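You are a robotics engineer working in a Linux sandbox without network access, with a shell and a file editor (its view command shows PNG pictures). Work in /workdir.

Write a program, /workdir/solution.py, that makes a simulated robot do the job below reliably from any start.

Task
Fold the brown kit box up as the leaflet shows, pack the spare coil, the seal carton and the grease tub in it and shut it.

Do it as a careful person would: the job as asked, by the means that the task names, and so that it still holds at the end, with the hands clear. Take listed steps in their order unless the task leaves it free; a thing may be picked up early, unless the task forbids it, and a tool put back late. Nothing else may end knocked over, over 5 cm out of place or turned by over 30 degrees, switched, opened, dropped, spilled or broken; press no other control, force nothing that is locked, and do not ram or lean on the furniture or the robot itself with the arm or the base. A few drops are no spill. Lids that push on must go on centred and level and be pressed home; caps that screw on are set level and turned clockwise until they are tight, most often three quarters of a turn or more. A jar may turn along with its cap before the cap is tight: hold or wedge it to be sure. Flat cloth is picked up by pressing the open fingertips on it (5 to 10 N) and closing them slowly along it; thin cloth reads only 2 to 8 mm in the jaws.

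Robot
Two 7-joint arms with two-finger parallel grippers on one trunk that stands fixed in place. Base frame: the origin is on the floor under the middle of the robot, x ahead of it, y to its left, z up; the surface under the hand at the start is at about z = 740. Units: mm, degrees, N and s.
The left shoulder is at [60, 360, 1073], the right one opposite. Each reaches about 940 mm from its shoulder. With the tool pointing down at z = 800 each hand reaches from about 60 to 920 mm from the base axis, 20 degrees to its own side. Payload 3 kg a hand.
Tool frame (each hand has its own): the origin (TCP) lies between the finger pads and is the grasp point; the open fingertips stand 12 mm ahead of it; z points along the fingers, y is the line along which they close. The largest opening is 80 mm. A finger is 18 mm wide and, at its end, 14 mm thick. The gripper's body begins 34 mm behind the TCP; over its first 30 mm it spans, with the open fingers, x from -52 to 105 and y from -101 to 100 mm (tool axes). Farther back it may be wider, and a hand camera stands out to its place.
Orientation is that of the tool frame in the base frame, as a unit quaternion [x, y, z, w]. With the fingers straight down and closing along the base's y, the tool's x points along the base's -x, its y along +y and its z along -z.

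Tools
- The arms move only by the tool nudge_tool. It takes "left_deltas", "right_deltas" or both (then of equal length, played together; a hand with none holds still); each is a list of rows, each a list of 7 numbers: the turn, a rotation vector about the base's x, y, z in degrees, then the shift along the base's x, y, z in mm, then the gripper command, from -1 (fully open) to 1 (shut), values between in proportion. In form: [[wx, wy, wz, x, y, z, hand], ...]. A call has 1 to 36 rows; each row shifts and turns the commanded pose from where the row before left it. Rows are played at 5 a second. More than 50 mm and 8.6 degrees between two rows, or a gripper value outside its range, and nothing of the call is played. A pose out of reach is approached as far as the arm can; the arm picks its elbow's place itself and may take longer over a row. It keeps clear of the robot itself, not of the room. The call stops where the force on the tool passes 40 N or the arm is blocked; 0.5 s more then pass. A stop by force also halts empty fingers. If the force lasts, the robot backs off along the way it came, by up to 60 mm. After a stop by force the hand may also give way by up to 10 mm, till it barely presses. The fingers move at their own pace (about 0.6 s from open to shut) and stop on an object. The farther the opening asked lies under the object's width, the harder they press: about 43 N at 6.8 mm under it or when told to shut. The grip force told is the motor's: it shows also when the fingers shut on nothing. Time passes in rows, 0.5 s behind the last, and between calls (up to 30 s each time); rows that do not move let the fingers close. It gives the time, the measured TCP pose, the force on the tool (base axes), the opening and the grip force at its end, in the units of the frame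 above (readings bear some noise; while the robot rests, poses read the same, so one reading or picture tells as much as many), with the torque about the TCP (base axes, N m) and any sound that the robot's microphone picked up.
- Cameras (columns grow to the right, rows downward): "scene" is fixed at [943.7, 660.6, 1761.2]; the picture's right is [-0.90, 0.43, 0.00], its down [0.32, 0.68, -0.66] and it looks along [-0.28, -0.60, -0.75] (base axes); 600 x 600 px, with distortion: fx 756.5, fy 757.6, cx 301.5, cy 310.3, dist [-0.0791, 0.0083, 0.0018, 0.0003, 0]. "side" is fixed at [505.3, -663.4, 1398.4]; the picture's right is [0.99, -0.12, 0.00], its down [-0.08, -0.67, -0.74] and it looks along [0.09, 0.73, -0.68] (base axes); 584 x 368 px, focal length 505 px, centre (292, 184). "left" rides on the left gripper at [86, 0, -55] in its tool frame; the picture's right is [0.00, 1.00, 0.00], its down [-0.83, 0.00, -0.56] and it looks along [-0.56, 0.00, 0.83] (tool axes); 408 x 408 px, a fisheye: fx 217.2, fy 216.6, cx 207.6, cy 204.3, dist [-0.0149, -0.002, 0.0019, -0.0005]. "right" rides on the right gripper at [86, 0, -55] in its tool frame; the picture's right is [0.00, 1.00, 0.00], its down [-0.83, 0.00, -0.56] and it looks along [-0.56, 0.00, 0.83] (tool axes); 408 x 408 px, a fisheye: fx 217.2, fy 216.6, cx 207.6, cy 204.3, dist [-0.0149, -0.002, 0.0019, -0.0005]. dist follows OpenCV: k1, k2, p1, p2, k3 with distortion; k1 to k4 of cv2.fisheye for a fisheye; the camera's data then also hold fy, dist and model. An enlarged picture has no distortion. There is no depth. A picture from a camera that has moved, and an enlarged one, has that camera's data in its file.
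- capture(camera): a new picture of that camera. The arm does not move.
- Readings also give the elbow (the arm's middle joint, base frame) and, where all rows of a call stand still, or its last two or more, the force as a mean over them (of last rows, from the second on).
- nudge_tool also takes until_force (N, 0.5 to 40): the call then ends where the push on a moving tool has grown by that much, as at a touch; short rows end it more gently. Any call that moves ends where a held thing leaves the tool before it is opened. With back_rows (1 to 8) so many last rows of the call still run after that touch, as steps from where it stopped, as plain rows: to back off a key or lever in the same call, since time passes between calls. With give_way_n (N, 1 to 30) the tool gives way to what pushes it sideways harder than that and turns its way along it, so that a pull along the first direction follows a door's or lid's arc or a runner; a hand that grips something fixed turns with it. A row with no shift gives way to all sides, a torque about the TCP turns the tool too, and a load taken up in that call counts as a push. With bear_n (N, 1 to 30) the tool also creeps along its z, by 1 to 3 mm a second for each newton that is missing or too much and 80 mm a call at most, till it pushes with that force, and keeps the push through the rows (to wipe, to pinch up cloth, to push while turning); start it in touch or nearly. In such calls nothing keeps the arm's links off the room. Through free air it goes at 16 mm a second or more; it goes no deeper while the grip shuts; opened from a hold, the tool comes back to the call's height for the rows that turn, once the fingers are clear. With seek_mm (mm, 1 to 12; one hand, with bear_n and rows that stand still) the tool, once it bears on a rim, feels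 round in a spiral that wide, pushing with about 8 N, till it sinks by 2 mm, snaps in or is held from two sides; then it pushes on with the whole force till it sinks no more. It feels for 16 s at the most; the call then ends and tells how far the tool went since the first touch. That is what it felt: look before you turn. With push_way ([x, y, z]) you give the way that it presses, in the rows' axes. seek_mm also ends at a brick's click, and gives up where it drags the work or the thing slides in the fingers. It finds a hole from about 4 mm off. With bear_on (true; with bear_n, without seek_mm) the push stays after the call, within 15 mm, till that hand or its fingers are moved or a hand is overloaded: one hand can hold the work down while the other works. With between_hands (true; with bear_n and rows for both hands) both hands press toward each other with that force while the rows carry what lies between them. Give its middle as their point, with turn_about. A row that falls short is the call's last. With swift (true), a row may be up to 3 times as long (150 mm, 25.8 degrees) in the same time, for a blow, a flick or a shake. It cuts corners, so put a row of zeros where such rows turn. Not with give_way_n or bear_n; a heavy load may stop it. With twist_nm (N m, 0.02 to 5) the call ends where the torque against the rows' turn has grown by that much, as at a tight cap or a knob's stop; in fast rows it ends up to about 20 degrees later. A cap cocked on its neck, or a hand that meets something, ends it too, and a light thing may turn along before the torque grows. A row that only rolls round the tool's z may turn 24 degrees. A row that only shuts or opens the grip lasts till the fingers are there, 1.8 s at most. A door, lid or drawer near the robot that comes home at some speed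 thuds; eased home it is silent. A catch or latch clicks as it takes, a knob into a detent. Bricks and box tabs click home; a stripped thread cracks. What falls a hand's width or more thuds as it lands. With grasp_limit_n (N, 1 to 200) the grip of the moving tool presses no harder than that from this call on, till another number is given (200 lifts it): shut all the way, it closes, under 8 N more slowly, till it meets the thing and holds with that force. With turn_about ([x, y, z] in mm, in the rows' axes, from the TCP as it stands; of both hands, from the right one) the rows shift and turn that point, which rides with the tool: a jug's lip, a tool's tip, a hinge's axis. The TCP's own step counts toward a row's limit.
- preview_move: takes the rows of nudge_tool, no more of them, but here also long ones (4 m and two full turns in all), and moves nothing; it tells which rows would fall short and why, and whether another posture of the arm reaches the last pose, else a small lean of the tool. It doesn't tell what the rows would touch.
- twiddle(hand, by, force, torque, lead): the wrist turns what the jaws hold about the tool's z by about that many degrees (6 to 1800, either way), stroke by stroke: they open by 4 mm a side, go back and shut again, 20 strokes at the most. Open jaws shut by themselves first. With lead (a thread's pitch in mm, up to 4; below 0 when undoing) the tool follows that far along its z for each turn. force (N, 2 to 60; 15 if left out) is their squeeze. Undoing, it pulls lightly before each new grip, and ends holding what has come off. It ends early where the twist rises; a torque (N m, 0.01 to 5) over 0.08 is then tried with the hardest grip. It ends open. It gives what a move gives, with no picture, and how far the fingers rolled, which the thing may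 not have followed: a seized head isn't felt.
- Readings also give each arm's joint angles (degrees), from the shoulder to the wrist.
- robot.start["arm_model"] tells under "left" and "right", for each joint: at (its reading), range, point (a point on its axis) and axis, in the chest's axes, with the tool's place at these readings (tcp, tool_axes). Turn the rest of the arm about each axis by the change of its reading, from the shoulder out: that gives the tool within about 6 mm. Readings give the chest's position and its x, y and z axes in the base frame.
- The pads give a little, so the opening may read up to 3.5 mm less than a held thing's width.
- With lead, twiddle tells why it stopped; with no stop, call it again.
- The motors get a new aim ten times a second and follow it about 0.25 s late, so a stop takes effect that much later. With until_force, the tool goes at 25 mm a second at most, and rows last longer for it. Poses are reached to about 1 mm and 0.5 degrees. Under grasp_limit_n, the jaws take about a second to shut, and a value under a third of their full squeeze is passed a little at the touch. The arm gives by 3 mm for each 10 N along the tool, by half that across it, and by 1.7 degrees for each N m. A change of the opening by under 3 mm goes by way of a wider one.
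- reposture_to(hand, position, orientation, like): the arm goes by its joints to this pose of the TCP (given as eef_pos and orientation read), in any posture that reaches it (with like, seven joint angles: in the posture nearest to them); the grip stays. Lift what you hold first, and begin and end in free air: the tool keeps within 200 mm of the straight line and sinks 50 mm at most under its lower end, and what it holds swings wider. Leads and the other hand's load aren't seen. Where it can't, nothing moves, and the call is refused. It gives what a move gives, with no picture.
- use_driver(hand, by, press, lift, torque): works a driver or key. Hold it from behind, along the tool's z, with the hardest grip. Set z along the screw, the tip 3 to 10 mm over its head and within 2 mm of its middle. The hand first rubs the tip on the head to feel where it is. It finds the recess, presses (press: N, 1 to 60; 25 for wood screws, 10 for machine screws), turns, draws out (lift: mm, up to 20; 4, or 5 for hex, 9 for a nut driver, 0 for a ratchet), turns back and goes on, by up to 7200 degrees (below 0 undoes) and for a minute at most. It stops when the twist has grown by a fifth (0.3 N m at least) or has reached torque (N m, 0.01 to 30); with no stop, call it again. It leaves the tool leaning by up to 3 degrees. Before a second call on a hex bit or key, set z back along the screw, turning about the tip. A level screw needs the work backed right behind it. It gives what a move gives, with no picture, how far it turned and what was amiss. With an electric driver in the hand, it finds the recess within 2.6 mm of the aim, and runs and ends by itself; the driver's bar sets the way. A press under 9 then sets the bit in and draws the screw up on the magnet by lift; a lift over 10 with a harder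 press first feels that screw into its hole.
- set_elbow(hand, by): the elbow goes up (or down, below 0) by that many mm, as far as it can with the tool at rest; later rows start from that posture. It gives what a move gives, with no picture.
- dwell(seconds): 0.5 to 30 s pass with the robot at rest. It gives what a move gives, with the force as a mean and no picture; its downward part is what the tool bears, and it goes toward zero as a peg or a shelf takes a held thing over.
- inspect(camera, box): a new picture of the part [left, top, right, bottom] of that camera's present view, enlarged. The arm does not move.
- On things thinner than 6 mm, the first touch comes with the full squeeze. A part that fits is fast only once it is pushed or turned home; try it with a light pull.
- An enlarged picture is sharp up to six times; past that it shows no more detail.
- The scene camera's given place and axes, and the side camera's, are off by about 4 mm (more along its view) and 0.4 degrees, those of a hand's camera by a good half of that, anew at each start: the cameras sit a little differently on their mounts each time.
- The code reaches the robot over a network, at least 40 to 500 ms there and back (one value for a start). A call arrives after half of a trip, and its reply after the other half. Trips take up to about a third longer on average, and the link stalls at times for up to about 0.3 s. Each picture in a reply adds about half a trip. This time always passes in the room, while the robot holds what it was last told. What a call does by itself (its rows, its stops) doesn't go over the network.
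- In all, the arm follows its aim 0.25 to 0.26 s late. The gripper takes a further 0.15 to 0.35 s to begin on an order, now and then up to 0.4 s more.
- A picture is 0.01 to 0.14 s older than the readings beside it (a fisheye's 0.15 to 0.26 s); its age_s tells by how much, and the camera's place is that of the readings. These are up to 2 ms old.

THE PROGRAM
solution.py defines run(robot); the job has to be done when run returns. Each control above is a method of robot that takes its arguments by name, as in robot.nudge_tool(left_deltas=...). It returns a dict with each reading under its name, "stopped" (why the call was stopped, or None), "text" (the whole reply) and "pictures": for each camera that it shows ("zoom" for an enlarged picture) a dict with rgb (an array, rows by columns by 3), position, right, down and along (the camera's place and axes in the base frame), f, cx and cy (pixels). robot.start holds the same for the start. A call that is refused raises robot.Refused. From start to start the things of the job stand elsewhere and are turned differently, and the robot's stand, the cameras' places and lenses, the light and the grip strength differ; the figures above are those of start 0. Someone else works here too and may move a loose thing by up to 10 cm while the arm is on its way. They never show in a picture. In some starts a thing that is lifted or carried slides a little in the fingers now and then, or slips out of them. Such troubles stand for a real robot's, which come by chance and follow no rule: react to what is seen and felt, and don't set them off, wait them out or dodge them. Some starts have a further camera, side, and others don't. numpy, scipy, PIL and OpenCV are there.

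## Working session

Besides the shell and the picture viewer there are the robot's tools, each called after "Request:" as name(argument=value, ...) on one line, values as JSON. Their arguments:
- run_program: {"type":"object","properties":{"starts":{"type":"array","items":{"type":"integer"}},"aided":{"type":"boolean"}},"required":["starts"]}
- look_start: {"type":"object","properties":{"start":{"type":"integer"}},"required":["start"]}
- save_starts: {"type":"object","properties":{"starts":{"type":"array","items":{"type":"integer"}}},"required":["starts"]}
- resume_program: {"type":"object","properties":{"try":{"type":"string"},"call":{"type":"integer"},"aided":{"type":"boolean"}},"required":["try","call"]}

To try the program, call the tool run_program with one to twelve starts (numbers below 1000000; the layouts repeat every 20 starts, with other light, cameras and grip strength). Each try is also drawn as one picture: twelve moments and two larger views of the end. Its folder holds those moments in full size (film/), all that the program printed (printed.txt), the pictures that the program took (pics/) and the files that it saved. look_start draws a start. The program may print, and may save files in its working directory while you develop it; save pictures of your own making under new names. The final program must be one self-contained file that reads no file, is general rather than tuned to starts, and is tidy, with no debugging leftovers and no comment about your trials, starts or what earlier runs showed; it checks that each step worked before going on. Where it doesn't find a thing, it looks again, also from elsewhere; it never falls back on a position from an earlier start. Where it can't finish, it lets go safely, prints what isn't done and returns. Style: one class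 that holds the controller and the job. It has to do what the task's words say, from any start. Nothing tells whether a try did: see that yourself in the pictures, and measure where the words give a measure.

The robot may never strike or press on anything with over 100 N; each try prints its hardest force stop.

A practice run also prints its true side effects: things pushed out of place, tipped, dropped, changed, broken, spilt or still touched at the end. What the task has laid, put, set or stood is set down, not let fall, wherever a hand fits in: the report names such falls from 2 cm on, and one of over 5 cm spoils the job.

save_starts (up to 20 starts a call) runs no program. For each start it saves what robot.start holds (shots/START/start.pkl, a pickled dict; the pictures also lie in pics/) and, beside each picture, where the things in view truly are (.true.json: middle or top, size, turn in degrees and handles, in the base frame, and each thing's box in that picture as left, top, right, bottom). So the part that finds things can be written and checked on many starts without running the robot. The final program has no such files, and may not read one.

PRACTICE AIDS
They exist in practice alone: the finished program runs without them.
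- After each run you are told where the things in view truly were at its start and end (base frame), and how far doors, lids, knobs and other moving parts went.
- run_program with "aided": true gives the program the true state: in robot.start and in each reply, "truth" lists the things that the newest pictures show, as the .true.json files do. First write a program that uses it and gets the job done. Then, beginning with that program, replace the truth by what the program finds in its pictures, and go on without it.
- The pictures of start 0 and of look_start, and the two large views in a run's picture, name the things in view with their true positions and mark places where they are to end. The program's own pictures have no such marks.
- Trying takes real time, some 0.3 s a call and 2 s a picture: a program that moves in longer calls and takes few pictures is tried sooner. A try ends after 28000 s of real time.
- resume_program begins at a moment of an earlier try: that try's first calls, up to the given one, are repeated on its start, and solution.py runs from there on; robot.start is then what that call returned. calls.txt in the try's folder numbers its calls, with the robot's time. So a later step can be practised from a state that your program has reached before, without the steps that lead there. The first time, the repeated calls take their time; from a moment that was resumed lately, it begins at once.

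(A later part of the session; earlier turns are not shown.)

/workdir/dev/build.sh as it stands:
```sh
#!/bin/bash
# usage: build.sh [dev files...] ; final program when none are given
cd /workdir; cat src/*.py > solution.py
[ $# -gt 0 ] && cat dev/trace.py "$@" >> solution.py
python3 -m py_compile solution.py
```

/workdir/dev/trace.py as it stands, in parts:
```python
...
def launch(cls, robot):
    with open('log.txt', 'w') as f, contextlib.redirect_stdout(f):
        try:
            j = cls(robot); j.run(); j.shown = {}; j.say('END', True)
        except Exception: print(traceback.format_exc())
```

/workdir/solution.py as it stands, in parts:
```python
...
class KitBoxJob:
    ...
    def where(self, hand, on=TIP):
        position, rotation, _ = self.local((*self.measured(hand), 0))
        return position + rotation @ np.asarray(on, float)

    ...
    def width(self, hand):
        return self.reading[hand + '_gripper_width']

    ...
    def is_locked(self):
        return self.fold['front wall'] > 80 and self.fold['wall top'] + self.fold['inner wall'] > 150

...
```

View /tmp/m.png

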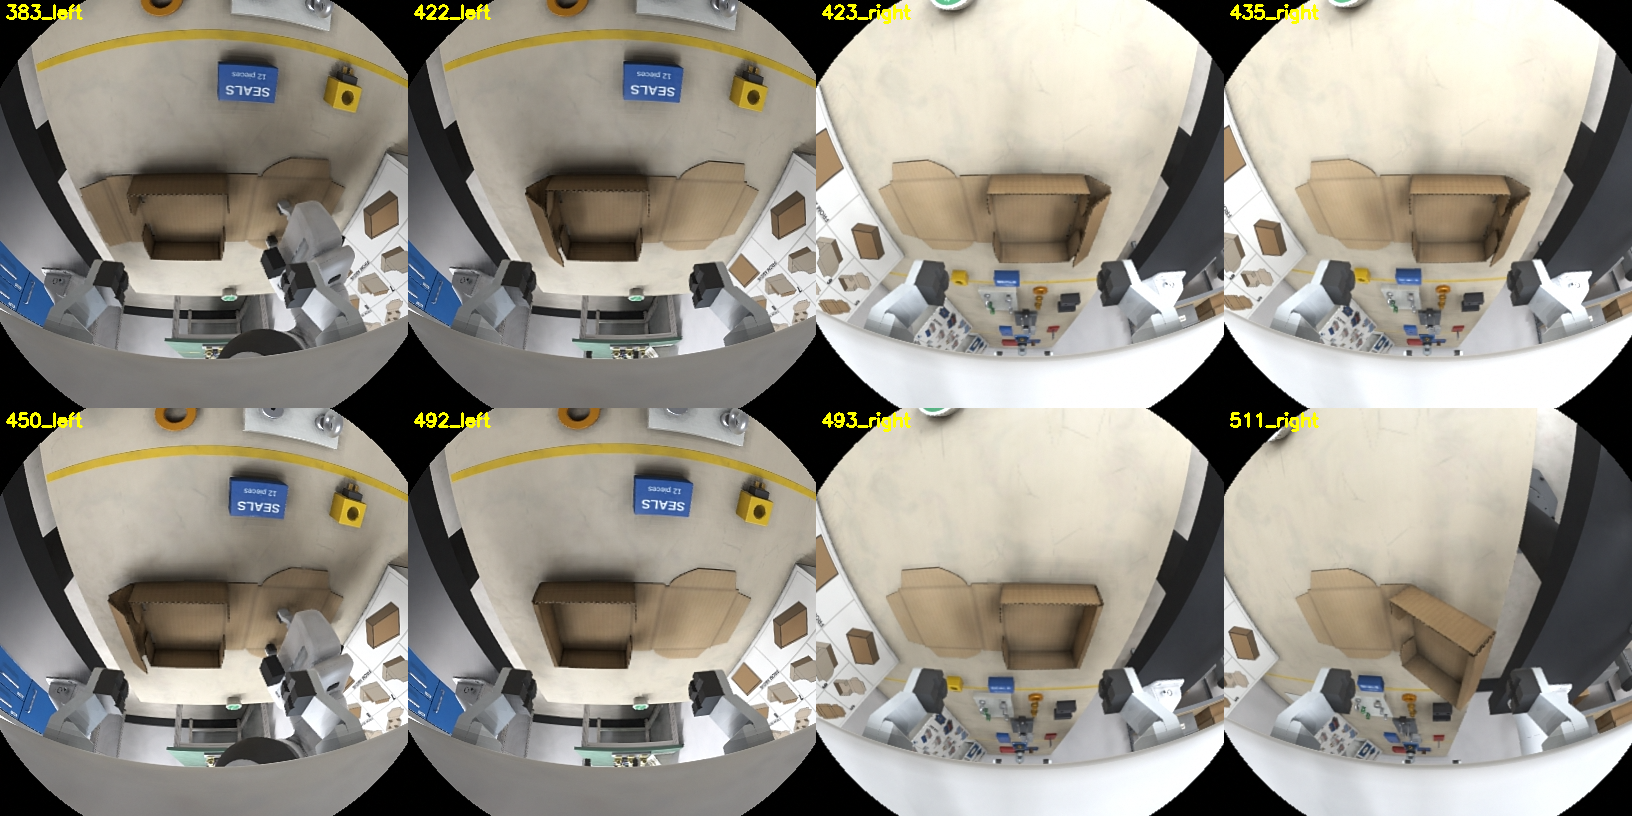

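```bash
cd /workdir; cmp solution.py dev/final_077.py && echo same; cat > dev/e11.py <<'E'
class T11(Trace):
    most_fails = 6; watch = False
    def grip(s, hand, opening, still=4, **kw):
        r = super().grip(hand, opening, still, **kw)
        if s.watch: print('   W', opening, s.width(hand), s.reading[hand + '_grasp_force'], s.where(hand).round(1))
        return r
    def squeeze_front(s):
        s.watch = True
        try: super().squeeze_front()
        finally: s.watch = False
    def to_do(s):
        if s.is_locked() and s.clicks > 1: return
        yield from super().to_do()
def run(robot): launch(T11, robot)
E
dev/build.sh dev/e11.py
```

```text
same
```

```bash
cd /workdir && cmp solution.py dev/final_077.py; wc -l solution.py dev/final_077.py; cat dev/build.sh; ls src; cat dev/e11.py
```

```text
  1579 solution.py
  1455 dev/final_077.py
  3034 total
#!/bin/bash
# usage: build.sh [dev files...] ; final program when none are given
cd /workdir; cat src/*.py > solution.py
[ $# -gt 0 ] && cat dev/trace.py "$@" >> solution.py
python3 -m py_compile solution.py
a_head.py
a_model.py
b_motion.py
c_vision.py
d_job.py
class T11(Trace):
    most_fails = 6; watch = False
    def grip(s, hand, opening, still=4, **kw):
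        r = super().grip(hand, opening, still, **kw)
        if s.watch: print('   W', opening, s.width(hand), s.reading[hand + '_grasp_force'], s.where(hand).round(1))
        return r
    def squeeze_front(s):
        s.watch = True
        try: super().squeeze_front()
        finally: s.watch = False
    def to_do(s):
        if s.is_locked() and s.clicks > 1: return
        yield from super().to_do()
def run(robot): launch(T11, robot)cmp: EOF on ‘dev/final_077.py’ after byte 74403, line 1455
```

```bash
cd /workdir && cp dev/final_077.py solution.py && sed -n 1,520p solution.py
```

```text
"""Folds the kit box as its leaflet shows, packs the coil, the carton and the tub, and shuts it.

Hand poses are (position, rotation, opening) in the box frame: its origin lies on the table under
the middle of the box's floor, u points to the lid, v to the left and z up. Units: mm, degrees, N.
"""
from collections import Counter
from contextlib import suppress
from functools import partial

import cv2
import numpy as np
from scipy.spatial.transform import Rotation

TABLE_Z = 740.0
HANDS = ('left', 'right')
SIDE = {'left': 1, 'right': -1}
OTHER = {'left': 'right', 'right': 'left'}
U, V, Z = np.eye(3)
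DOWN = np.diag([-1.0, 1.0, -1.0])
TIP = (0, 0, 12)            # middle of the fingertips, in the tool frame
HALF = 1.4                  # half the thickness of the card
CARD_WARMTH = .22           # by how much log(red / blue) of the card exceeds that of the table
SHADE_WARMTH = .09          # by how much it grows in shade, as log(green) falls by one
WING, FLAP = 94, 60         # the angles at which wings and flap are to rest before the lid is shut
GRID = np.mgrid[60:1100:4., -600:560:4.].transpose(1, 2, 0)
COIL, CARTON, TUB = 'spare coil', 'seal carton', 'grease tub'
SIZE = {COIL: (44, 36, 28), CARTON: (60, 40, 26), TUB: (44, 44, 27)}
PLACE = {COIL: (32, 36), CARTON: (-24, 0), TUB: (32, -32)}
FOOTPRINT = {COIL: (26, 18), CARTON: (20, 30), TUB: (22, 22)}     # half extents along u and v when packed
ENDS = {'back': 1, 'front': -1}
EAR_PUSH = {'back': 156, 'front': 150}      # how far an ear is pushed at first
EAR_LEAST = {'back': 80, 'front': 72}       # an ear that rests short of this jams the wall behind it
FRONT = ('front wall', 'wall top', 'inner wall')
HINGED = ('floor', 'back wall', 'lid', 'flap')      # these still swing once the tray is locked


def cos(angle):
    return np.cos(np.radians(angle))


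def sin(angle):
    return np.sin(np.radians(angle))


def wrap(angle, period=360):
    return (angle + period / 2) % period - period / 2


def turn(axis, angle):
    return Rotation.from_rotvec(np.radians(angle) * np.asarray(axis, float)).as_matrix()


def level(angle):
    """Unit vector in the table's plane."""
    return cos(angle) * U + sin(angle) * V


def steep(angle):
    """Unit vector that rises by this angle from u."""
    return cos(angle) * U + sin(angle) * Z


def posture(camera, lean=0, way=0):
    """Fingers down, the camera toward one direction and the hand leaning toward another."""
    return turn(np.cross(Z, level(way)), lean) @ turn(Z, camera + 180) @ DOWN


def pose(point, rotation, opening=0, on=TIP):
    """The pose that puts the tool's point `on` at `point`."""
    return np.asarray(point, float) - rotation @ np.asarray(on, float), rotation, opening


def foremost(rotation, way, width=13):
    """The point of the fingertips that lies farthest along a direction."""
    x, y, _ = np.clip(6 * rotation.T @ way, -1, 1)
    return 9 * x, width * y, 12


def standing(point, rotation, opening=0):
    """The pose whose lowest fingertip corner is at the height of `point`."""
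    rise = 9 * abs(rotation[2, 0]) + (opening / 2 + 13) * abs(rotation[2, 1])
    return pose(point + rise * Z, rotation, opening)


def reared(hand_pose, angle):
    """A pose carried along with the tray as it tips up about the crease of the back wall."""
    position, rotation, opening = hand_pose
    hinge, tip = 69 * U + HALF * Z, turn(V, angle)
    return hinge + tip @ (position - hinge), tip @ rotation, opening


def mirrored(*corners):
    return [*corners, *((u, -v) for u, v in corners[::-1])]


def blank_panels():
    """For each panel: the panel it hangs on, the way it leads from their crease, and its flat outline,
    whose first corner lies on that crease. Floor and back wall both rise from the table."""
    panels = {
        'floor': (None, 180, mirrored((69, 81.5), (-69, 81.5))),
        'front wall': ('floor', 180, mirrored((-69, 83), (-112.5, 83))),
        'wall top': ('front wall', 180, mirrored((-112.5, 79), (-118.6, 79))),
        'inner wall': ('wall top', 180, mirrored((-118.6, 79), (-160.3, 76), (-160.3, 63), (-162.7, 60),
                                                 (-162.7, 30), (-160.3, 27))),
        'back wall': (None, 0, mirrored((69, 82), (112.5, 82))),
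        'lid': ('back wall', 0, mirrored((112.5, 77.5), (240.5, 77.5))),
        'flap': ('lid', 0, mirrored((240.5, 74.5), (275.2, 60.3)))}
    for hand, side in SIDE.items():
        for part, parent, way, outline in (
                ('side', 'floor', 90, [(-66, 81.5), (-66, 125), (66, 125), (66, 81.5)]),
                ('front ear', hand + ' side', 180,
                 [(-66, 85.5), (-121.5, 85.5), (-121.5, 113), (-101, 123.5), (-66, 123.5)]),
                ('back ear', hand + ' side', 0, [(66, 85.5), (116.5, 85.5), (116.5, 113), (97, 123), (66, 123)]),
                ('wing', 'lid', 90, [(118, 77.5), (128, 94), (142, 105.5), (158, 112.5), (220, 112.3), (234, 77.5)])):
            panels[f'{hand} {part}'] = parent, way * side, [(u, v * side) for u, v in outline]
    return panels


def rim_points():
    """Points along the edges of each panel. Each comes four times: in place, moved along its edge,
    moved out of its panel, and moved to the card's face."""
    rims = {}
    for name, (_, _, outline) in PANELS.items():
        corners = np.c_[outline, np.full(len(outline), HALF)]
        rims[name] = []
        for first, second in zip(corners, np.roll(corners, -1, axis=0)):
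            length = np.linalg.norm(second - first)
            along, count = (second - first) / length, 1 + int(length / 5)
            out = np.cross(along, Z) * np.sign(np.cross(along, Z) @ (first - corners.mean(axis=0)))
            rims[name] += [first + (k + .5) / count * length * along + [0 * Z, along, out, HALF * Z]
                           for k in range(count)]
    return {name: np.array(points) for name, points in rims.items()}


PANELS = blank_panels()
RIMS = rim_points()
PARTS = {name: np.repeat(list(RIMS), list(map(len, RIMS.values()))) == name for name in PANELS}


def folded(shape):
    """The rim points in the base frame. A shape holds the floor's x, y and yaw, then the folds."""
    frames = {None: (turn(Z, shape[2]), np.r_[shape[:2], TABLE_Z])}
    for (name, (parent, way, outline)), angle in zip(PANELS.items(), shape[3:]):
        (axes, origin), crease = frames[parent], np.r_[outline[0], HALF]
        bend = turn(level(way - 90), angle)
        frames[name] = axes @ bend, origin + axes @ (crease - bend @ crease)
    return np.concatenate([RIMS[name] @ frames[name][0].T + frames[name][1] for name in PANELS])


def project(view, points, mount):
    """Pixels of points in a hand's fisheye picture; mount is the camera's shift and turn off its given place."""
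    axes = np.array([view['right'], view['down'], view['along']]).T
    seen = ((points - view['position']) @ axes - mount[:3]) @ turn(mount[3:], 1)
    aside = np.hypot(seen[..., 0], seen[..., 1]) + 1e-9
    angle = np.arctan2(aside, seen[..., 2])
    scale = angle * np.polyval([*view['dist'][::-1], 1], angle ** 2) / aside
    return seen[..., :2] * scale[..., None] * (view['f'], view['fy']) + (view['cx'] - .5, view['cy'] - .5)


def sample(image, pixels):
    """The image's values at a two-dimensional array of pixels; NaN where there is no picture."""
    return cv2.remap(image, pixels.astype(np.float32), None, cv2.INTER_LINEAR, borderValue=np.nan)


def disc(size):
    return cv2.getStructuringElement(cv2.MORPH_ELLIPSE, (size, size))


def is_yellow(warmth, tint):
    return (warmth > .55) & (tint > .27 * warmth)


def is_blue(warmth, tint):
    """Deep blue, or pale blue beside it, as where a lamp glares."""
    deep = np.uint8((warmth < -.5) & (tint < .12))
    return (warmth < -.3) & (cv2.dilate(cv2.erode(deep, disc(3)), disc(35)) > 0)


# How each thing looks: the mean height of its coloured faces, and a test of their warmth and tint.
COLOURS = {COIL: (19, is_yellow),
           CARTON: (19, is_blue),
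           TUB: (27, lambda warmth, tint: (tint > .15) & (warmth < -.1))}
UPTURNED_TUB = 18, lambda warmth, tint: (warmth < -.06) & (warmth > -.45)


def silhouette(size, pixels):
    """The mask that the panels fill, given the pixels of their rim points."""
    mask = np.zeros(size, np.uint8)
    for part in PARTS.values():
        cv2.fillPoly(mask, [np.int32(16 * pixels[part])], 1, shift=4)
    return mask



class KitBoxJob:
    """The controller and the job. A blocked move raises InterruptedError; giving up, RuntimeError."""

    def __init__(self, robot):
        self.robot = robot
        self.reading = robot.start
        self.clicks = 0
        self.aim = {}
        self.opening = {hand: 80 for hand in HANDS}
        self.things = {}
        self.upsets = Counter()     # how often the handling of each thing has been broken off
        self.fallen = {}            # the height of a thing that stands on its side or end
        self.set_frame((500, 0), 0)
        self.fold = dict.fromkeys(PANELS, 0.0)
        self.unsure = set()
        self.pushes = {}
        self.mount = {hand: np.zeros(6) for hand in HANDS}
        self.table_colour = {}
        self.limits = {}
        self.carrier = None
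        self.pressed = False
        self.tries = Counter()
        for hand in HANDS:
            self.take_aim(hand)

    # ---------------------------------------------------------------- moving the hands

    def set_frame(self, middle, yaw):
        """Notes where the box lies, and with it the things that are packed."""
        packed = {thing: self.in_box(thing) for thing in self.things if self.is_packed(thing)}
        self.origin = np.array([middle[0], middle[1], TABLE_Z])
        self.yaw = wrap(yaw)
        self.axes = turn(Z, yaw)
        self.things.update({thing: self.origin[:2] + self.axes[:2, :2] @ spot for thing, spot in packed.items()})

    def local(self, hand_pose):
        """A pose in the base frame, told in the box frame."""
        position, rotation, opening = hand_pose
        return self.axes.T @ (position - self.origin), self.axes.T @ rotation, opening

    def measured(self, hand):
        return (np.array(self.reading[hand + '_eef_pos']),
                Rotation.from_quat(self.reading[hand + '_orientation']).as_matrix())

    def where(self, hand, on=TIP):
        position, rotation, _ = self.local((*self.measured(hand), 0))
        return position + rotation @ np.asarray(on, float)

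    def force(self, hand):
        return self.axes.T @ self.reading[hand + '_force']

    def width(self, hand):
        return self.reading[hand + '_gripper_width']

    def shifted(self, hand, shift=(0, 0, 0), opening=None):
        position, rotation, was = self.local((*self.aim[hand], self.opening[hand]))
        return position + shift, rotation, was if opening is None else opening

    def take_aim(self, hand, trust=1.0):
        """Draws the remembered aim toward the measured pose, allowing for the arm's give."""
        position, rotation = self.measured(hand)
        load = rotation.T @ self.reading[hand + '_force']
        loaded = np.linalg.norm(load) > 2.5
        if trust == 1:
            self.aim[hand] = position - loaded * rotation @ (load * [.15, .15, .3]), rotation
        elif not loaded:
            old_position, old_rotation = self.aim[hand]
            twist = Rotation.from_matrix(rotation @ old_rotation.T).as_rotvec()
            self.aim[hand] = (old_position + trust * (position - old_position),
                              Rotation.from_rotvec(trust * twist).as_matrix() @ old_rotation)

    def move(self, goals, step=40, swing=8, still=0, **options):
        """Leads each hand through its poses. False tells that a touch ended the move early."""
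        goals = {hand: goal if isinstance(goal, list) else [goal] for hand, goal in goals.items()}
        rows = {hand: [] for hand in goals}
        aim = dict(self.aim)
        for k in range(max(map(len, goals.values()))):
            legs, count = {}, 1
            for hand, poses in goals.items():
                position, rotation, self.opening[hand] = poses[min(k, len(poses) - 1)]
                position, rotation = self.origin + self.axes @ position, self.axes @ rotation
                twist = np.degrees(Rotation.from_matrix(rotation @ aim[hand][1].T).as_rotvec())
                shift = position - aim[hand][0]
                legs[hand], aim[hand] = np.r_[twist, shift], (position, rotation)
                count = max(count, int(np.ceil(max(np.linalg.norm(twist) / swing,
                                                   np.linalg.norm(shift) / step))))
            for hand, leg in legs.items():
                rows[hand] += [[*(leg / count).tolist(), float(1 - self.opening[hand] / 40)]] * count
        for own in rows.values():
            own += [[0] * 6 + own[-1][6:]] * still
        for first in range(0, len(own), 36):
            self.reading = self.robot.nudge_tool(
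                **{hand + '_deltas': rows[hand][first:first + 36] for hand in goals}, **options)
            text, stop = self.reading['text'], self.reading['stopped'] or ''
            self.clicks += sum(line.count('click') for line in text.splitlines() if 'heard' in line)
            if stop or 'out of reach' in text:
                for hand in goals:
                    self.take_aim(hand)
                if 'as was asked' in stop or 'held thing' in stop:
                    return False
                raise InterruptedError(stop or 'out of reach')
        for hand in goals:
            self.aim[hand] = aim[hand]
            lengths = [length for length in np.linalg.norm(np.array(rows[hand])[:, 3:6], axis=1) if length]
            slack = 7 + .35 * np.linalg.norm(self.force(hand)) + .15 * sum(lengths[-1:])
            if np.linalg.norm(aim[hand][0] - self.measured(hand)[0]) > slack:
                self.take_aim(hand)
                raise InterruptedError('a hand falls short')
            if lengths:
                self.take_aim(hand, .6 if len(lengths) > 1 and max(lengths[-3:]) < 2.6 else .2)
        return True

    def go(self, hand, poses, **options):
        return self.move({hand: poses}, **options)

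    def grip(self, hand, opening, still=4, **options):
        return self.go(hand, self.shifted(hand, opening=opening), still=still, **options)

    def wait(self, seconds):
        self.reading = self.robot.dwell(seconds=seconds)

    def wrist(self, hand, rotation):
        """Splits a rotation into a lean and a yaw that lies within the wrist's range."""
        rotation = self.axes @ rotation
        axis = np.cross(Z, -rotation[:, 2])
        size = np.linalg.norm(axis)
        lean = axis / (size + 1e-12) * np.arctan2(size, -rotation[2, 2])
        x, y, _ = Rotation.from_rotvec(-lean).apply(rotation[:, 0])
        middle = -57 * SIDE[hand]
        return lean, middle + wrap(np.degrees(np.arctan2(y, x)) + 180 - middle)

    def route(self, hand, goal, height):
        """Poses that lead up to a height and across, to above the goal."""
        start = self.shifted(hand)
        (lean0, yaw0), (lean1, yaw1) = self.wrist(hand, start[1]), self.wrist(hand, goal[1])
        first, last = (np.r_[end[0][:2], max(height, end[0][2])] for end in (start, goal))
        poses = [(first, *start[1:])] if start[0][2] < height - 1 else []
        count = 1 + int(max(abs(yaw1 - yaw0) / 7.5, np.linalg.norm(last - first) / 42,
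                            np.degrees(np.linalg.norm(lean1 - lean0)) / 3))
        for k in np.linspace(0, 1, count + 1)[1:]:
            lean = Rotation.from_rotvec(lean0 + k * (lean1 - lean0)).as_matrix()
            rotation = self.axes.T @ lean @ turn(Z, yaw0 + k * (yaw1 - yaw0)) @ DOWN
            poses.append((first + k * (last - first), rotation, goal[2]))
        return poses

    def travel(self, goals, height=110, **options):
        """Goes across at a height, and down to the goal only when the fingers are at their opening."""
        self.move({hand: self.route(hand, goal, height) for hand, goal in goals.items()},
                  step=45, swing=8.5, **options)
        for hand, (_, _, opening) in goals.items():
            if hand != self.carrier and abs(self.width(hand) - opening) > 3:
                self.grip(hand, opening, 6, grasp_limit_n=200)
        if any(position[2] < height for position, _, _ in goals.values()):
            self.move(goals, step=25, **options)

    def rise(self, hand, height=100):
        """Lifts a hand straight up, gently at first."""
        rest = max(18, height - self.shifted(hand)[0][2])
        self.go(hand, [self.shifted(hand, k * Z) for k in (2, 4, 7, 11, 18, rest)])

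    def park(self, *hands):
        self.travel({hand: self.local(pose((450, 330 * SIDE[hand], TABLE_Z + 210),
                                           posture(90 * SIDE[hand]), 80)) for hand in hands}, 190)

    def creep(self, hand, way, force, most, gain=.16):
        """Pushes in small steps till the force is there; tells whether it came."""
        self.grip(hand, None, 1)
        while most > 0:
            felt = -self.force(hand) @ way
            if felt > .88 * force:
                return True
            step = np.clip((force - felt) * gain, .3, 2)
            self.go(hand, self.shifted(hand, step * way), step=.55, still=2)
            most -= step
        return False

    def skim(self, hand):
        """Brings the fingertips to just above the table, without touching it."""
        for _ in range(6):
            gap = self.where(hand)[2] - 9 * abs(self.measured(hand)[1][2, 0])
            if .8 < gap < 1.5:
                return
            self.go(hand, self.shifted(hand, .85 * (1.15 - gap) * Z), step=.8, still=2)

    def bear(self, hands, force):
        """Lowers hands that stand just above the card till each presses on it with this force."""
        for _ in range(9):
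            missing = {hand: force - self.force(hand)[2] for hand in hands}
            if max(map(abs, missing.values())) < 2:
                break
            self.move({hand: self.shifted(hand, -np.clip(.33 * missing[hand], -2, 4) * Z) for hand in hands},
                      step=1.5, still=2)
        if any(self.force(hand)[2] < force / 2 or self.where(hand)[2] > 12 for hand in hands):
            raise InterruptedError('a hand does not rest on the card')

    def hold_down(self, hand, spot, rotation, opening, force=22):
        """Sets the fingertips on the card and leaves them pressing there."""
        self.travel({hand: standing(np.r_[spot, 12], rotation, opening)}, 100)
        self.go(hand, standing(np.r_[spot, 4], rotation, opening), step=2, still=2)
        self.bear([hand], force)

    def pinch(self, hand, least, most, force=200):
        """Shuts the fingers on something of a known thickness."""
        self.grip(hand, 0, 5, grasp_limit_n=force)
        for _ in range(10):
            if self.width(hand) < most:
                break
            self.grip(hand, 0, 10)
        if not least < self.width(hand) < most:
            raise InterruptedError('the fingers do not hold what they should')

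    def touch_down(self, hand):
        """Lowers a hand till it, or the thing in it, meets something; tells the height of its fingertips."""
        self.go(hand, self.shifted(hand, (-2 - self.where(hand)[2]) * Z), step=3, until_force=3)
        return self.where(hand)[2]

    def let_go(self, hand):
        self.grip(hand, min(80, self.width(hand) + 10))
        self.carrier = None

    def release(self, hand, height):
        """Lets go and lifts the hand if it is low."""
        if hand == self.carrier:
            self.touch_down(hand)
            self.let_go(hand)
        if self.opening[hand] == 0 and self.width(hand) > 1.5:
            self.grip(hand, min(80, self.width(hand) + 20))
            self.go(hand, self.shifted(hand, -50 * self.shifted(hand)[1][:, 2]), step=8)
        if self.shifted(hand)[0][2] < height - 3:
            self.rise(hand, height)

    def by_load(self):
        return sorted(HANDS, key=lambda hand: self.force(hand)[2])

    def elbow_aside(self, hand):
        """How far the elbow has strayed from the upright plane through shoulder and wrist."""
        shoulder = np.add(self.robot.start['chest position'], self.robot.start['arm_model'][hand]['point'][0])
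        position, rotation = self.measured(hand)
        normal = np.cross(position - 200 * rotation[:, 2] - shoulder, Z)
        return abs((self.reading[hand + '_elbow'] - shoulder) @ normal) / np.linalg.norm(normal)

    def reset_arm(self, hand):
        with suppress(self.robot.Refused):
            self.reading = self.robot.reposture_to(
                hand=hand, position=[480, 280 * SIDE[hand], TABLE_Z + 260], orientation=[0, 1, 0, 0],
                like=self.robot.start[hand + '_joint angles'])
        self.take_aim(hand)

    def recover(self):
        """After a blocked move: frees the hands and brings the arms back to their first posture."""
        for height in (110, 110, 200, 200):
            for hand in self.by_load():
                with suppress(InterruptedError):
                    self.release(hand, height)
        for hand in HANDS:
            if self.where(hand)[2] > 90:
                self.reset_arm(hand)

    # ---------------------------------------------------------------- seeing

    def picture(self, hand):
        return self.prepared(hand, self.robot.capture(camera=hand)['pictures'][hand])

    def prepared(self, hand, picture):
        """Adds maps of how the colour differs from the table's; they are NaN where the open hand is in the way."""
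        red, green, blue = np.log(picture['rgb'] + np.float32(4)).transpose(2, 0, 1)
        down, across = np.indices(red.shape)
        down, across = (down - picture['cy']) / picture['f'], abs(across - picture['cx']) / picture['f']
        hidden = (down > .6) | (down > .235) & (across > .31) | (np.hypot(down, across) > 1.03)
        cut = cv2.morphologyEx(green, cv2.MORPH_BLACKHAT, np.ones((5, 5), np.uint8))
        view = dict(picture, hand=hand, warmth=red - blue, tint=green - (red + blue) / 2, light=green, cut=cut)
        for layer in ('warmth', 'tint', 'cut'):
            view[layer] = np.where(hidden, np.float32('nan'), view[layer])
        if hand not in self.table_colour:
            self.table_colour[hand] = self.commonest_colour(view)
        for layer, table in self.table_colour[hand].items():
            view[layer] -= table
        view['card'] = np.clip((view['warmth'] + SHADE_WARMTH * view['light'].clip(-1.5, 0)) / CARD_WARMTH, 0, 1)
        view['brown'] = np.exp(red) * (1 - np.exp(-view['warmth']))
        return view

    def commonest_colour(self, view):
        """The table's colour, known as the cooler of two common ones that differ as table and card do."""
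        seen = {layer: self.seen_on(view, layer, GRID[85:175, 85:195], 0) for layer in ('warmth', 'tint', 'light')}
        levels = np.arange(-.4, .8, .005)
        table, card = (np.array([(abs(seen['warmth'] - at - more) < .025).sum() for at in levels])
                       for more in (0, CARD_WARMTH))
        on_table = abs(seen['warmth'] - levels[(table * card).argmax()]) < .05
        return {layer: np.median(values[on_table]) for layer, values in seen.items()}

    def seen_on(self, view, layer, spots, height):
        """What a picture shows at these spots of a level plane."""
        points = np.dstack([spots, np.full(spots.shape[:2], TABLE_Z + height)])
        return sample(view[layer], project(view, points, self.mount[view['hand']]))

    def shape(self):
        return np.r_[self.origin[:2], self.yaw, [self.fold[panel] for panel in PANELS]]

    def find_edges(self, view, shape, mount, reach):
        """Pairs the rim points on the box's outline with the nearest edges between card and no card."""
        spot, along, out, face = project(view, folded(shape), mount).transpose(1, 0, 2)
        normal = (along - spot)[:, ::-1] * (1, -1)
        normal *= (np.sign(np.sum(normal * (out - spot), axis=1)) / np.linalg.norm(normal, axis=1))[:, None]
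        steps = np.arange(-reach - 1.5, reach + 2, .5)
        thickness = abs(np.sum(normal * (face - spot), axis=1))
        across = spot[:, None] + (thickness[:, None] + steps)[..., None] * normal[:, None]
        covered = sample(silhouette(view['card'].shape, spot).astype(np.float32), across)
        card, brown = sample(view['card'], across), sample(view['brown'], across)
        rim = np.flatnonzero((covered[:, (steps > 1) & (steps < 5)] == 0).all(axis=1) & np.isfinite(card).all(axis=1))
        drop = (card[rim, :-6] - card[rim, 6:]).clip(0)
        best = (drop - .3 * (steps[3:-3] / reach) ** 2).argmax(axis=1)
        window = abs(np.arange(drop.shape[1]) - best[:, None]) < 6
        near = (brown[rim, 1:-5] - brown[rim, 5:-1]).clip(0) ** 2 * window + 1e-9
        miss = near @ steps[3:-3] / near.sum(axis=1)
        found = drop[np.arange(len(rim)), best] > .35
        return rim, normal[rim], miss, found

    def refine(self, views, shape, spread, mount_spread=np.zeros(6)):
        """Fits the shape and the cameras' mounts to the edges, each within about its spread.
        Tells also what share of the outline was found where the fit has it."""
        first = np.r_[shape, self.mount['left'], self.mount['right']]
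        state, spread = first.copy(), np.r_[spread, mount_spread, mount_spread]
        free = np.flatnonzero(spread)

        def mounts(state):
            return dict(zip(HANDS, state[-12:].reshape(2, 6)))
```

```bash
cd /workdir && sed -n 520,960p solution.py
```

```text
            return dict(zip(HANDS, state[-12:].reshape(2, 6)))

        def offsets(state):
            points = folded(state[:-12])[:, 0]
            return np.concatenate([np.sum(project(view, points[rim], mounts(state)[view['hand']]) * normal, axis=1)
                                   for view, (rim, normal, _, _) in zip(views, edges)])

        for reach in (12, 9, 6, 4, 3, 3):
            edges = [self.find_edges(view, state[:-12], mounts(state)[view['hand']], reach) for view in views]
            miss, found = (np.concatenate([edge[k] for edge in edges]) for k in (2, 3))
            now = offsets(state)
            slopes = np.array([(offsets(state + .1 * unit) - now) / .1 for unit in np.eye(len(state))[free]]).T
            change = np.zeros(len(free))
            for _ in range(4):
                weights = found / (1 + ((miss - slopes @ change) / (reach / 3)) ** 2) ** 2
                change = np.linalg.solve(slopes.T * weights @ slopes + np.diag(spread[free] ** -2.),
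                                         slopes.T * weights @ miss + (first - state)[free] / spread[free] ** 2)
            state[free] += change
        return np.sum(found & (abs(miss) < 1.5)) / max(len(miss), 100), state[:-12], mounts(state)

    def likeness(self, views, shape, ear):
        """How well a shape covers the card, and how well an ear's edges lie on cut edges."""
        total, points = 0, folded(shape)[:, 0]
        for view in views:
            pixels = project(view, points, self.mount[view['hand']])
            total += np.nansum(view['card'][silhouette(view['card'].shape, pixels) > 0] - .5)
            if ear:
                free = pixels[PARTS[ear]][abs(RIMS[ear][:, 0, 0]) > 67]
                total += 12 * np.nansum(np.sqrt(sample(view['cut'], free[None]).clip(0, .5)))
        return total

    def vary(self, views, shape, k, values, ear=None):
        """The shape with the best of these values for its k-th number."""
        shapes, expected = np.tile(shape, (len(values), 1)), self.shape()[k]
        shapes[:, k] = values
        return max(shapes, key=lambda other: self.likeness(views, other, ear) - .2 * abs(other[k] - expected))

    def swing(self, views, shape, panels):
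        """Tries each of these panels at all its angles."""
        for k, panel in enumerate(PANELS, 3):
            if panel in panels and 'ear' in panel:
                shape = self.vary(views, shape, k, range(-60, 94, 3), panel)
            elif panel in panels:
                shape = self.vary(views, shape, k, range(0, 100, 3))
        return shape

    def search(self, views):
        """The place and yaw, anywhere on the table, at which the flat blank covers the most card."""
        card = np.nansum([self.seen_on(view, 'card', GRID, 0) - .5 for view in views], axis=0)
        flat, best = np.zeros(len(PANELS)), []
        for yaw in range(0, 360, 3):
            blank = silhouette((141, 141), folded(np.r_[0, 0, yaw, flat])[:, 0, 1::-1] / 4 + 70)
            cover = cv2.filter2D(card, -1, np.float32(blank), borderType=cv2.BORDER_CONSTANT)
            best.append((cover.max(), *GRID.reshape(-1, 2)[cover.argmax()], yaw))
        return np.r_[max(best)[1:], flat]

    def fits(self, views):
        """Fits of the box: first as it should be, then as it may be after a shove or a mishap."""
        def spread(panels):
            return np.r_[30, 30, 10, [8 if panel in panels else 3 if self.fold[panel] > 5 else .5 for panel in PANELS]]

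        if self.is_flat() and not self.unsure:
            yield self.refine(views, self.search(views), spread(()))
            return
        shape = self.refine(views, self.shape(), spread(self.unsure))[1]
        shape = self.swing(views, np.r_[shape[:3], self.shape()[3:]], self.unsure)
        yield self.refine(views, shape, spread(self.unsure))
        for panels in (self.unsure, self.unsure | set(HINGED if self.is_locked() else ())):
            for shape in (shape, self.shape()):
                for _ in range(3):
                    for k, stride in enumerate((5, 5, 2)):
                        shape = self.vary(views, shape, k, shape[k] + stride * np.arange(-20, 21))
                    shape = self.swing(views, shape, panels)
                yield self.refine(views, shape, spread(panels))

    def fit_box(self, views):
        """Finds the box and its folds in these pictures; tells whether that worked."""
        best, best_shape = 0, None
        for share, shape, _ in self.fits(views):
            if share > best + .03:
                best, best_shape = share, shape
            if best > .9:
                break
        if best < .6:
            return False
        self.set_frame(best_shape[:2], best_shape[2])
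        self.fold, self.unsure = dict(zip(PANELS, best_shape[3:])), set()
        return True

    def find_limits(self, views):
        """The job's part of the table, which reaches from its near and right edges to the yellow line."""
        def rise(profile):
            return np.convolve(np.pad(profile, 4, 'edge'), np.repeat((1, -1), 4), 'same')[4:-4]

        xs, ys = GRID[:, 0, 0], GRID[0, :, 1]
        warmth, tint = np.array([[self.seen_on(view, layer, GRID, 0) for view in views]
                                 for layer in ('warmth', 'tint')])
        yellow = is_yellow(warmth, tint).any(axis=0) & (ys > 0)
        line = np.convolve(yellow.sum(axis=0), np.ones(3), 'same').argmax()
        along = xs[cv2.erode(np.uint8(yellow[:, line]), np.ones(5)).ravel() > 0]
        if len(along) < 40:
            return False
        table = np.nan_to_num(warmth.clip(-.08, 0) + 2 * tint.clip(-.03, 0), nan=-.14)
        ahead = np.median(table.max(axis=0)[:, abs(ys - ys[line] + 280) < 280], axis=1)
        near = xs[np.argmax(rise(ahead) * (abs(xs - along[0] + 25) < 30))] - 2
        across = np.percentile(table[1::2].max(axis=0)[abs(xs - near - 170) < 150], 70, axis=0)
        right = ys[np.argmax(rise(across) * (ys < ys[line] - 400))] - 2
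        self.limits = {'near': near, 'right': right, 'left': ys[line] - 6}
        return True

    def find_thing(self, view, thing, turned_over=False):
        """The middle of a thing in a picture and the direction of its length, or None."""
        near, right, left = (self.limits[edge] for edge in ('near', 'right', 'left'))
        height, has_colour = UPTURNED_TUB if turned_over else COLOURS[thing]
        if thing in self.fallen:
            height = .7 * self.fallen[thing]
        spots = np.mgrid[near - 30:near + 520:1.5, right - 30:left + 40:1.5].transpose(1, 2, 0)
        warmth, tint = (self.seen_on(view, layer, spots, height) for layer in ('warmth', 'tint'))
        _, camera_y, camera_z = view['position'] - TABLE_Z * Z
        on_line = abs(camera_y + (spots[..., 1] - camera_y) / (1 - height / camera_z) - left - 6) < 9
        mask = np.uint8(has_colour(warmth, tint) & ~(on_line & (thing == COIL)))
        for operation, size in ((cv2.MORPH_OPEN, 3), (cv2.MORPH_CLOSE, 17), (cv2.MORPH_OPEN, 9)):
            mask = cv2.morphologyEx(mask, operation, disc(size))
        count, labels = cv2.connectedComponents(mask)
        unseen, found = cv2.dilate(np.uint8(np.isnan(warmth)), disc(5)), []
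        for blob in (labels == label for label in range(1, count)):
            middle, sides, yaw = cv2.minAreaRect(np.float32(spots[blob]))
            if (min(sides) < SIZE[thing][1] / 2 or max(sides) > SIZE[thing][0] + 35 or unseen[blob].any()
                    or middle[0] < near or not right < middle[1] < left + 15):
                continue
            ways = np.array([level(yaw + 90 * k)[:2] for k in range(4)])
            if thing == COIL and thing not in self.fallen:      # its grey plug stands out on one side
                plug = spots[(warmth < -.06) & (np.linalg.norm(spots - middle, axis=2) < 31)]
                long = np.argmax(ways @ np.sum(plug - middle, axis=0))
            else:
                long = np.argmax(np.std(spots[blob] @ ways.T, axis=0))
            distance = np.linalg.norm(middle - self.things[thing]) if thing in self.things else -blob.sum()
            found.append((distance, *middle, yaw + 90 * long))
        if not found or turned_over and min(found)[0] > 150:
            return None
        return np.array(min(found)[1:3]), min(found)[3]

    def find_things(self, views):
        """Notes where the things are, each as the nearest camera sees it, unless the lid hides them."""
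        if self.lid_angle() > 110:
            return
        for thing in SIZE:
            seen = [(np.linalg.norm(found[0] - view['position'][:2]), *found[0])
                    for view in views if (found := self.find_thing(view, thing))]
            if seen:
                self.things[thing] = np.array(min(seen)[1:])

    def expect(self, panel, angle=None):
        """Notes where a panel should have come to rest, for the next look to check."""
        self.fold[panel] = self.fold[panel] if angle is None else angle
        self.unsure.add(panel)

    def views_from(self, goals, height):
        self.travel(goals, height, still=2)
        return [self.picture(hand) for hand in goals]

    def survey(self):
        """Looks over the whole table, from one place after another, till all of the job is found."""
        views = []
        for x, y in ((480, 200), (620, 180), (400, 270)):
            views += self.views_from({hand: self.local(pose((x, y * SIDE[hand], TABLE_Z + 290),
                                                            posture(90 * SIDE[hand]), 80)) for hand in HANDS}, 290)
            if (self.limits or self.find_limits(views)) and self.fit_box(views):
                self.find_things(views)
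                if len(self.things) == len(SIZE):
                    return
        raise RuntimeError('the box, or a thing that goes into it, is not to be found')

    def look(self, *hands):
        """Finds the box and its folds again; with one hand's camera while the other hand holds it down."""
        before = self.origin
        x, y, _ = self.origin + 40 * self.axes[:, 0]
        views = self.views_from({hand: self.local(pose((min(x, 620), y + 170 * SIDE[hand], TABLE_Z + 200),
                                                       posture(90 * SIDE[hand], 10, 90 * SIDE[hand]), 80))
                                 for hand in hands or HANDS}, 170)
        found = self.fit_box(views)
        if hands:
            if not found or np.linalg.norm(self.origin - before) > 12:
                raise InterruptedError('the box is not where it was')
        elif found:
            self.find_things(views)
        else:
            self.survey()

    def calibrate(self):
        """Learns from the flat blank how the hands' cameras sit on their mounts."""
        views = []
        for u, camera in ((-10, 180), (130, 20)):
            views += self.views_from({hand: pose((u, 170 * SIDE[hand], 200), posture(camera * SIDE[hand]), 80)
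                                      for hand in HANDS}, 170)
        share, _, mounts = self.refine(views, self.shape(), np.r_[30, 30, 10, np.zeros(len(PANELS))],
                                       np.repeat((2.5, .3), 3))
        if share > .6:
            self.mount = mounts

    def sight(self, hand, thing, goal):
        """A thing's middle and yaw as the hand sees them from this pose, or None."""
        view, = self.views_from({hand: goal}, goal[0][2])
        found = self.find_thing(view, thing) or thing == TUB and self.find_thing(view, thing, True)
        if found:
            self.things[thing] = found[0]
        return found

    def locate(self, hand, thing):
        """Looks down on a thing, from elsewhere if it does not show, till it is seen from close by."""
        back = 86 if thing in self.fallen else 20       # from right above, the sides of a tall thing do not show
        for camera, height in ((180, 130), (90 * SIDE[hand], 200), (180, 140), (135 * SIDE[hand], 250), (180, 130)):
            spot = self.things[thing]
            found = self.sight(hand, thing, self.local(pose(np.r_[spot, TABLE_Z + height] - back * level(camera),
                                                            posture(camera), 80)))
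            if found and np.linalg.norm(found[0] - spot) < 35:
                return found
        del self.things[thing]
        self.survey()
        raise InterruptedError('the ' + thing + ' is not where it was')

    # ---------------------------------------------------------------- the job, step by step

    def workplace(self, stage):
        """Where the box's floor is to lie: near the table's edge, but clear of the trunk."""
        from_edge, from_robot = {'folding': (140, 430), 'rearing': (-25, 385), 'reared': (20, 335),
                                 'packing': (95, 430)}[stage]
        return np.array([max(from_robot, self.limits['near'] + from_edge), min(0, self.limits['left'] - 260)])

    def lies_at(self, place, slack=1):
        return (abs(np.r_[self.origin[:2] - place, self.yaw]) < slack * np.array((10, 18, 5))).all()

    def drag_blank(self):
        """One stroke of both hands that slides the blank to its workplace and turns it there."""
        start, goal = self.origin, np.r_[self.workplace('folding'), TABLE_Z]
        twist = np.clip(1.3 * self.turn_left(), -50, 50)
        height = dict.fromkeys(HANDS, 12)

        def on_blank(hand, part, turned):
            way = 90 * SIDE[hand] + turned * twist
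            spot = start + part * (goal - start) + 95 * level(way) + height[hand] * Z
            return self.local(standing(spot, posture(way, 10, way), 12))

        self.travel({hand: on_blank(hand, -.05, -.5) for hand in HANDS})
        self.move({hand: self.shifted(hand, -8 * Z) for hand in HANDS}, step=2, still=2)
        self.bear(HANDS, 5.5)
        for hand in HANDS:
            height[hand] += self.shifted(hand)[0][2] - on_blank(hand, 0, 0)[0][2]
        self.move({hand: on_blank(hand, 1.06, -.5) for hand in HANDS}, step=5)
        self.move({hand: [on_blank(hand, 1.06, turned) for turned in np.linspace(-.4, .5, 10)] for hand in HANDS},
                  step=2.7)
        self.move({hand: [self.shifted(hand, k * Z) for k in (2, 4, 8, 30)] for hand in HANDS})
        self.set_frame(goal, self.yaw + .75 * twist)

    def lift_edge(self, hand, hinge, way, length, angle, rotation, hold, force):
        """Presses a finger against the edge of a flat panel and takes the edge up by friction."""
        out = level(way)
        face = foremost(rotation, -out)

        def beside(gap, height):
            return pose(hinge + (length + gap) * out + height * Z, rotation, 0, face)

        def edge(at):
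            return (length * cos(at) + HALF * sin(at)) * out + length * sin(at) * Z

        self.travel({hand: beside(6, 14)})
        self.go(hand, beside(4, 5), step=2, still=1)
        self.skim(hand)
        hold()
        self.creep(hand, -out, force, 12)
        marks = [0, *range(6, angle - 1, 8), angle]
        for start, end in zip(marks, marks[1:]):
            ease = out * np.clip((self.force(hand) @ out - force) * .12, -.6, .6)
            self.go(hand, [self.shifted(hand, edge(at) - edge(start) + ease)
                           for at in np.linspace(start, end, 4)[1:]], step=5, still=2)
            force *= .9
        self.go(hand, self.shifted(hand, (length * (1 - cos(angle)) + 9) * out), step=5)

    def overfold(self, hand, hinge, way, length, angle, rotation):
        """Pushes a raised panel upright and far beyond, as it springs back by some two fifths."""
        out = level(way)
        face = foremost(rotation, -out)

        def at(reach, height):
            return pose(hinge + reach * out + height * Z, rotation, 0, face)

        def behind(fold):
            return at((length - 9) * cos(fold) + HALF * sin(fold),
                      HALF + (length - 9) * sin(fold) - HALF * cos(fold))

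        self.travel({hand: at(length + 10, 8)})
        self.go(hand, [at(HALF + length * cos(fold), max(4, length * sin(fold) - 9))
                       for fold in range(25, 91, 5)], step=4)
        self.go(hand, [behind(fold) for fold in np.linspace(95, angle, 14)], step=4, still=2)
        self.wait(5)
        self.go(hand, [behind(fold) for fold in np.linspace(angle - 5, 70, 9)] + [at(28, length - 7)], step=8)

    def next_push(self, panel, goal, first):
        """The angle to push a panel to: farther than last time if it has sprung back short of its goal."""
        if panel in self.pushes and self.fold[panel] > .6 * goal:
            self.pushes[panel] += 1.5 * (goal - self.fold[panel])
        return min(self.pushes.setdefault(panel, first), 172)

    def crease(self, hand, panel, hinge, way, length, goal, lifter, pusher, hold, force=14):
        """Folds a short panel up so that it rests near the goal angle."""
        hinge = np.r_[hinge, 0]
        if self.fold[panel] < 12:
            self.expect(panel, 22)
            self.lift_edge(hand, hinge, way, length, 50, lifter, hold, force)
        else:
            hold()
        self.look(hand)
        if self.fold[panel] < 12:
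            return
        push = self.next_push(panel, goal, goal / .59 + 5)
        self.expect(panel, goal)
        self.overfold(hand, hinge, way, length, push, pusher)

    def fold_side(self, hand):
        side = SIDE[hand]
        self.crease(hand, hand + ' side', (0, 81.5 * side), 90 * side, 43.5, 91,
                    posture(180), posture(90 * side, 8, 90 * side),
                    lambda: self.hold_down(OTHER[hand], (0, -45 * side), posture(-90 * side, 10, -90 * side), 50))
        for end in ENDS:
            self.expect(f'{hand} {end} ear', -30 * (self.fold[hand + ' side'] > 60))

    def draw_back(self, stage):
        """Takes a box that has been shoved back to its workplace, by its right side, which stands."""
        u, camera = {'folding': (0, 0), 'packing': (-20, 180)}[stage]

        def astride(height, opening):
            return pose((u, -81.5, height), posture(camera), opening)

        self.park('left')
        self.travel({'right': astride(70, 50)}, max(110, self.box_height() + 20))
        self.go('right', astride(14, 50), step=8, still=1)
        self.pinch('right', 1, 5)
        self.set_frame(self.workplace(stage), 0)
        self.go('right', astride(14, 0), step=4, swing=1, still=2)

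    def fold_ear(self, hand, end):
        """Swings an ear in across the floor. The finger rises as it goes, to keep the ear off the floor."""
        side, sign = SIDE[hand], ENDS[end]
        panel, rotation = f'{hand} {end} ear', posture(90 - 90 * sign)

        def behind(fold):
            along = sign * cos(fold) * U - side * sin(fold) * V
            normal = sign * sin(fold) * U + side * cos(fold) * V
            hinge = np.array([66 * sign, 82.7 * side, np.interp(fold, (45, 105, 135), (22, 36, 32))])
            corner = np.array(foremost(rotation, -normal))
            return pose(hinge + 32 * along + HALF * normal, rotation, 0, corner)

        if end == 'front':
            self.hold_down(OTHER[hand], (155 + 15 * side, -35 * side), posture(0, 15, -45 * side), 50, 20)
        else:
            self.hold_down(OTHER[hand], (-115, -22 * side), posture(180), 78, 20)
        self.look(hand)
        self.travel({hand: behind(-70)})
        push = self.next_push(panel, 85, EAR_PUSH[end])
        self.expect(panel, 40)
        self.go(hand, [behind(fold) for fold in range(-60, 71, 10)], step=7)
        if self.go(hand, [behind(fold) for fold in np.linspace(75, push, 16)], step=4, until_force=8):
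            self.wait(3)
            self.expect(panel, 85)
            self.go(hand, [behind(fold) for fold in range(140, 60, -10)], step=7)
        else:
            self.go(hand, behind(40), step=7)

    def square_sides(self):
        """Presses both sides upright, which brings the ears down for the front wall to roll over."""
        def beside(gap):
            rotations = {hand: posture(90 * SIDE[hand], 8, 90 * SIDE[hand]) for hand in HANDS}
            return {hand: pose((0, SIDE[hand] * (81.5 + HALF + gap), 30), rotation, 0,
                               foremost(rotation, -SIDE[hand] * V)) for hand, rotation in rotations.items()}

        self.travel(beside(20))
        self.move(beside(4), step=4)
        self.move(beside(-2), step=1, still=5)
        self.move(beside(15), step=4)

    def front_height(self):
        """How high the far edge of the front wall's inner half stands."""
        bends = np.cumsum([self.fold[panel] for panel in FRONT])
        return sin(bends) @ (43.5, 6.1, 44.4)

    def raise_front(self):
        """Breaks the crease of the front wall, so that the wall's far edge stays off the table."""
        hinge, length, rotation = np.array([-69, -52, 0]), 94, posture(-90, 10, -90)
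        face = foremost(rotation, U)

        def hold():
            self.hold_down('left', (15, 42), posture(90, 10, 90), 50)

        def at(reach, height):
            return pose(hinge - reach * U + height * Z, rotation, 0, face)

        flat = self.front_height() < 8
        for panel in FRONT:
            self.expect(panel, 10 * (panel != 'inner wall'))
        if flat:
            self.lift_edge('right', hinge, 180, length, 38, rotation, hold, 7)
        else:
            hold()
        self.travel({'right': at(length + 8, 10)}, 40)
        self.go('right', at(length + 4, 5.5), step=1.5, still=1)
        self.skim('right')
        self.creep('right', U, 5, 14, .25)
        self.go('right', [at(length * cos(fold) - 1, max(1.5, length * sin(fold) - 16))
                          for fold in range(15, 61, 5)], step=3, still=2)
        self.go('right', self.shifted('right', -55 * U), step=6)

    def roll_front(self):
        """Stands the front wall up and rolls its inner half over the ears, between the open fingers."""
        def outside(fold, gap=0):
            opening = np.interp(fold, (55, 70), (0, 34))
            rotation = posture(90, np.interp(fold, (20, 50), (0, 15)), 180)
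            reach = np.interp(fold, (30, 65), (68, 75.4)) + 94 * cos(fold) + gap
            return pose((-reach, 42, max(5, 94 * sin(fold) - 18)), rotation, opening,
                        foremost(rotation, U, 13 + opening / 2))

        def rolling(fold):
            lean = min(15, (150 - fold) / 3)
            rotation, outer = posture(90, lean, 180), 13 * (fold < 90 - lean)
            crease = -69 * U + 44.9 * Z + 6.1 * steep(90 - min(fold, 80))
            point = crease + (25 - fold / 25 + outer) * steep(90 - fold) + HALF * steep(180 - fold)
            return pose(point + 42 * V, rotation, 34, foremost(rotation, U, 17 + outer))

        self.travel({'left': outside(15, 12)})
        self.go('left', [outside(fold) for fold in range(15, 76, 5)], step=3)
        self.go('left', [rolling(fold) for fold in range(0, 151, 10)], step=3, still=2)

    def reroll_front(self):
        """Rolls a front wall that is creased already. The hand leans, so that its outer finger
        holds the wall upright while the inner one comes down on the wall's inner half."""
        def shut(u, z):
            return pose((u, 42, z), posture(90, 15, 180), 0, foremost(posture(90, 15, 180), U))

        def astride(u, z, lean=35):
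            rotation = posture(90, lean, 180)
            return pose((u, 42, z), rotation, 44, foremost(rotation, -U, 22))
```

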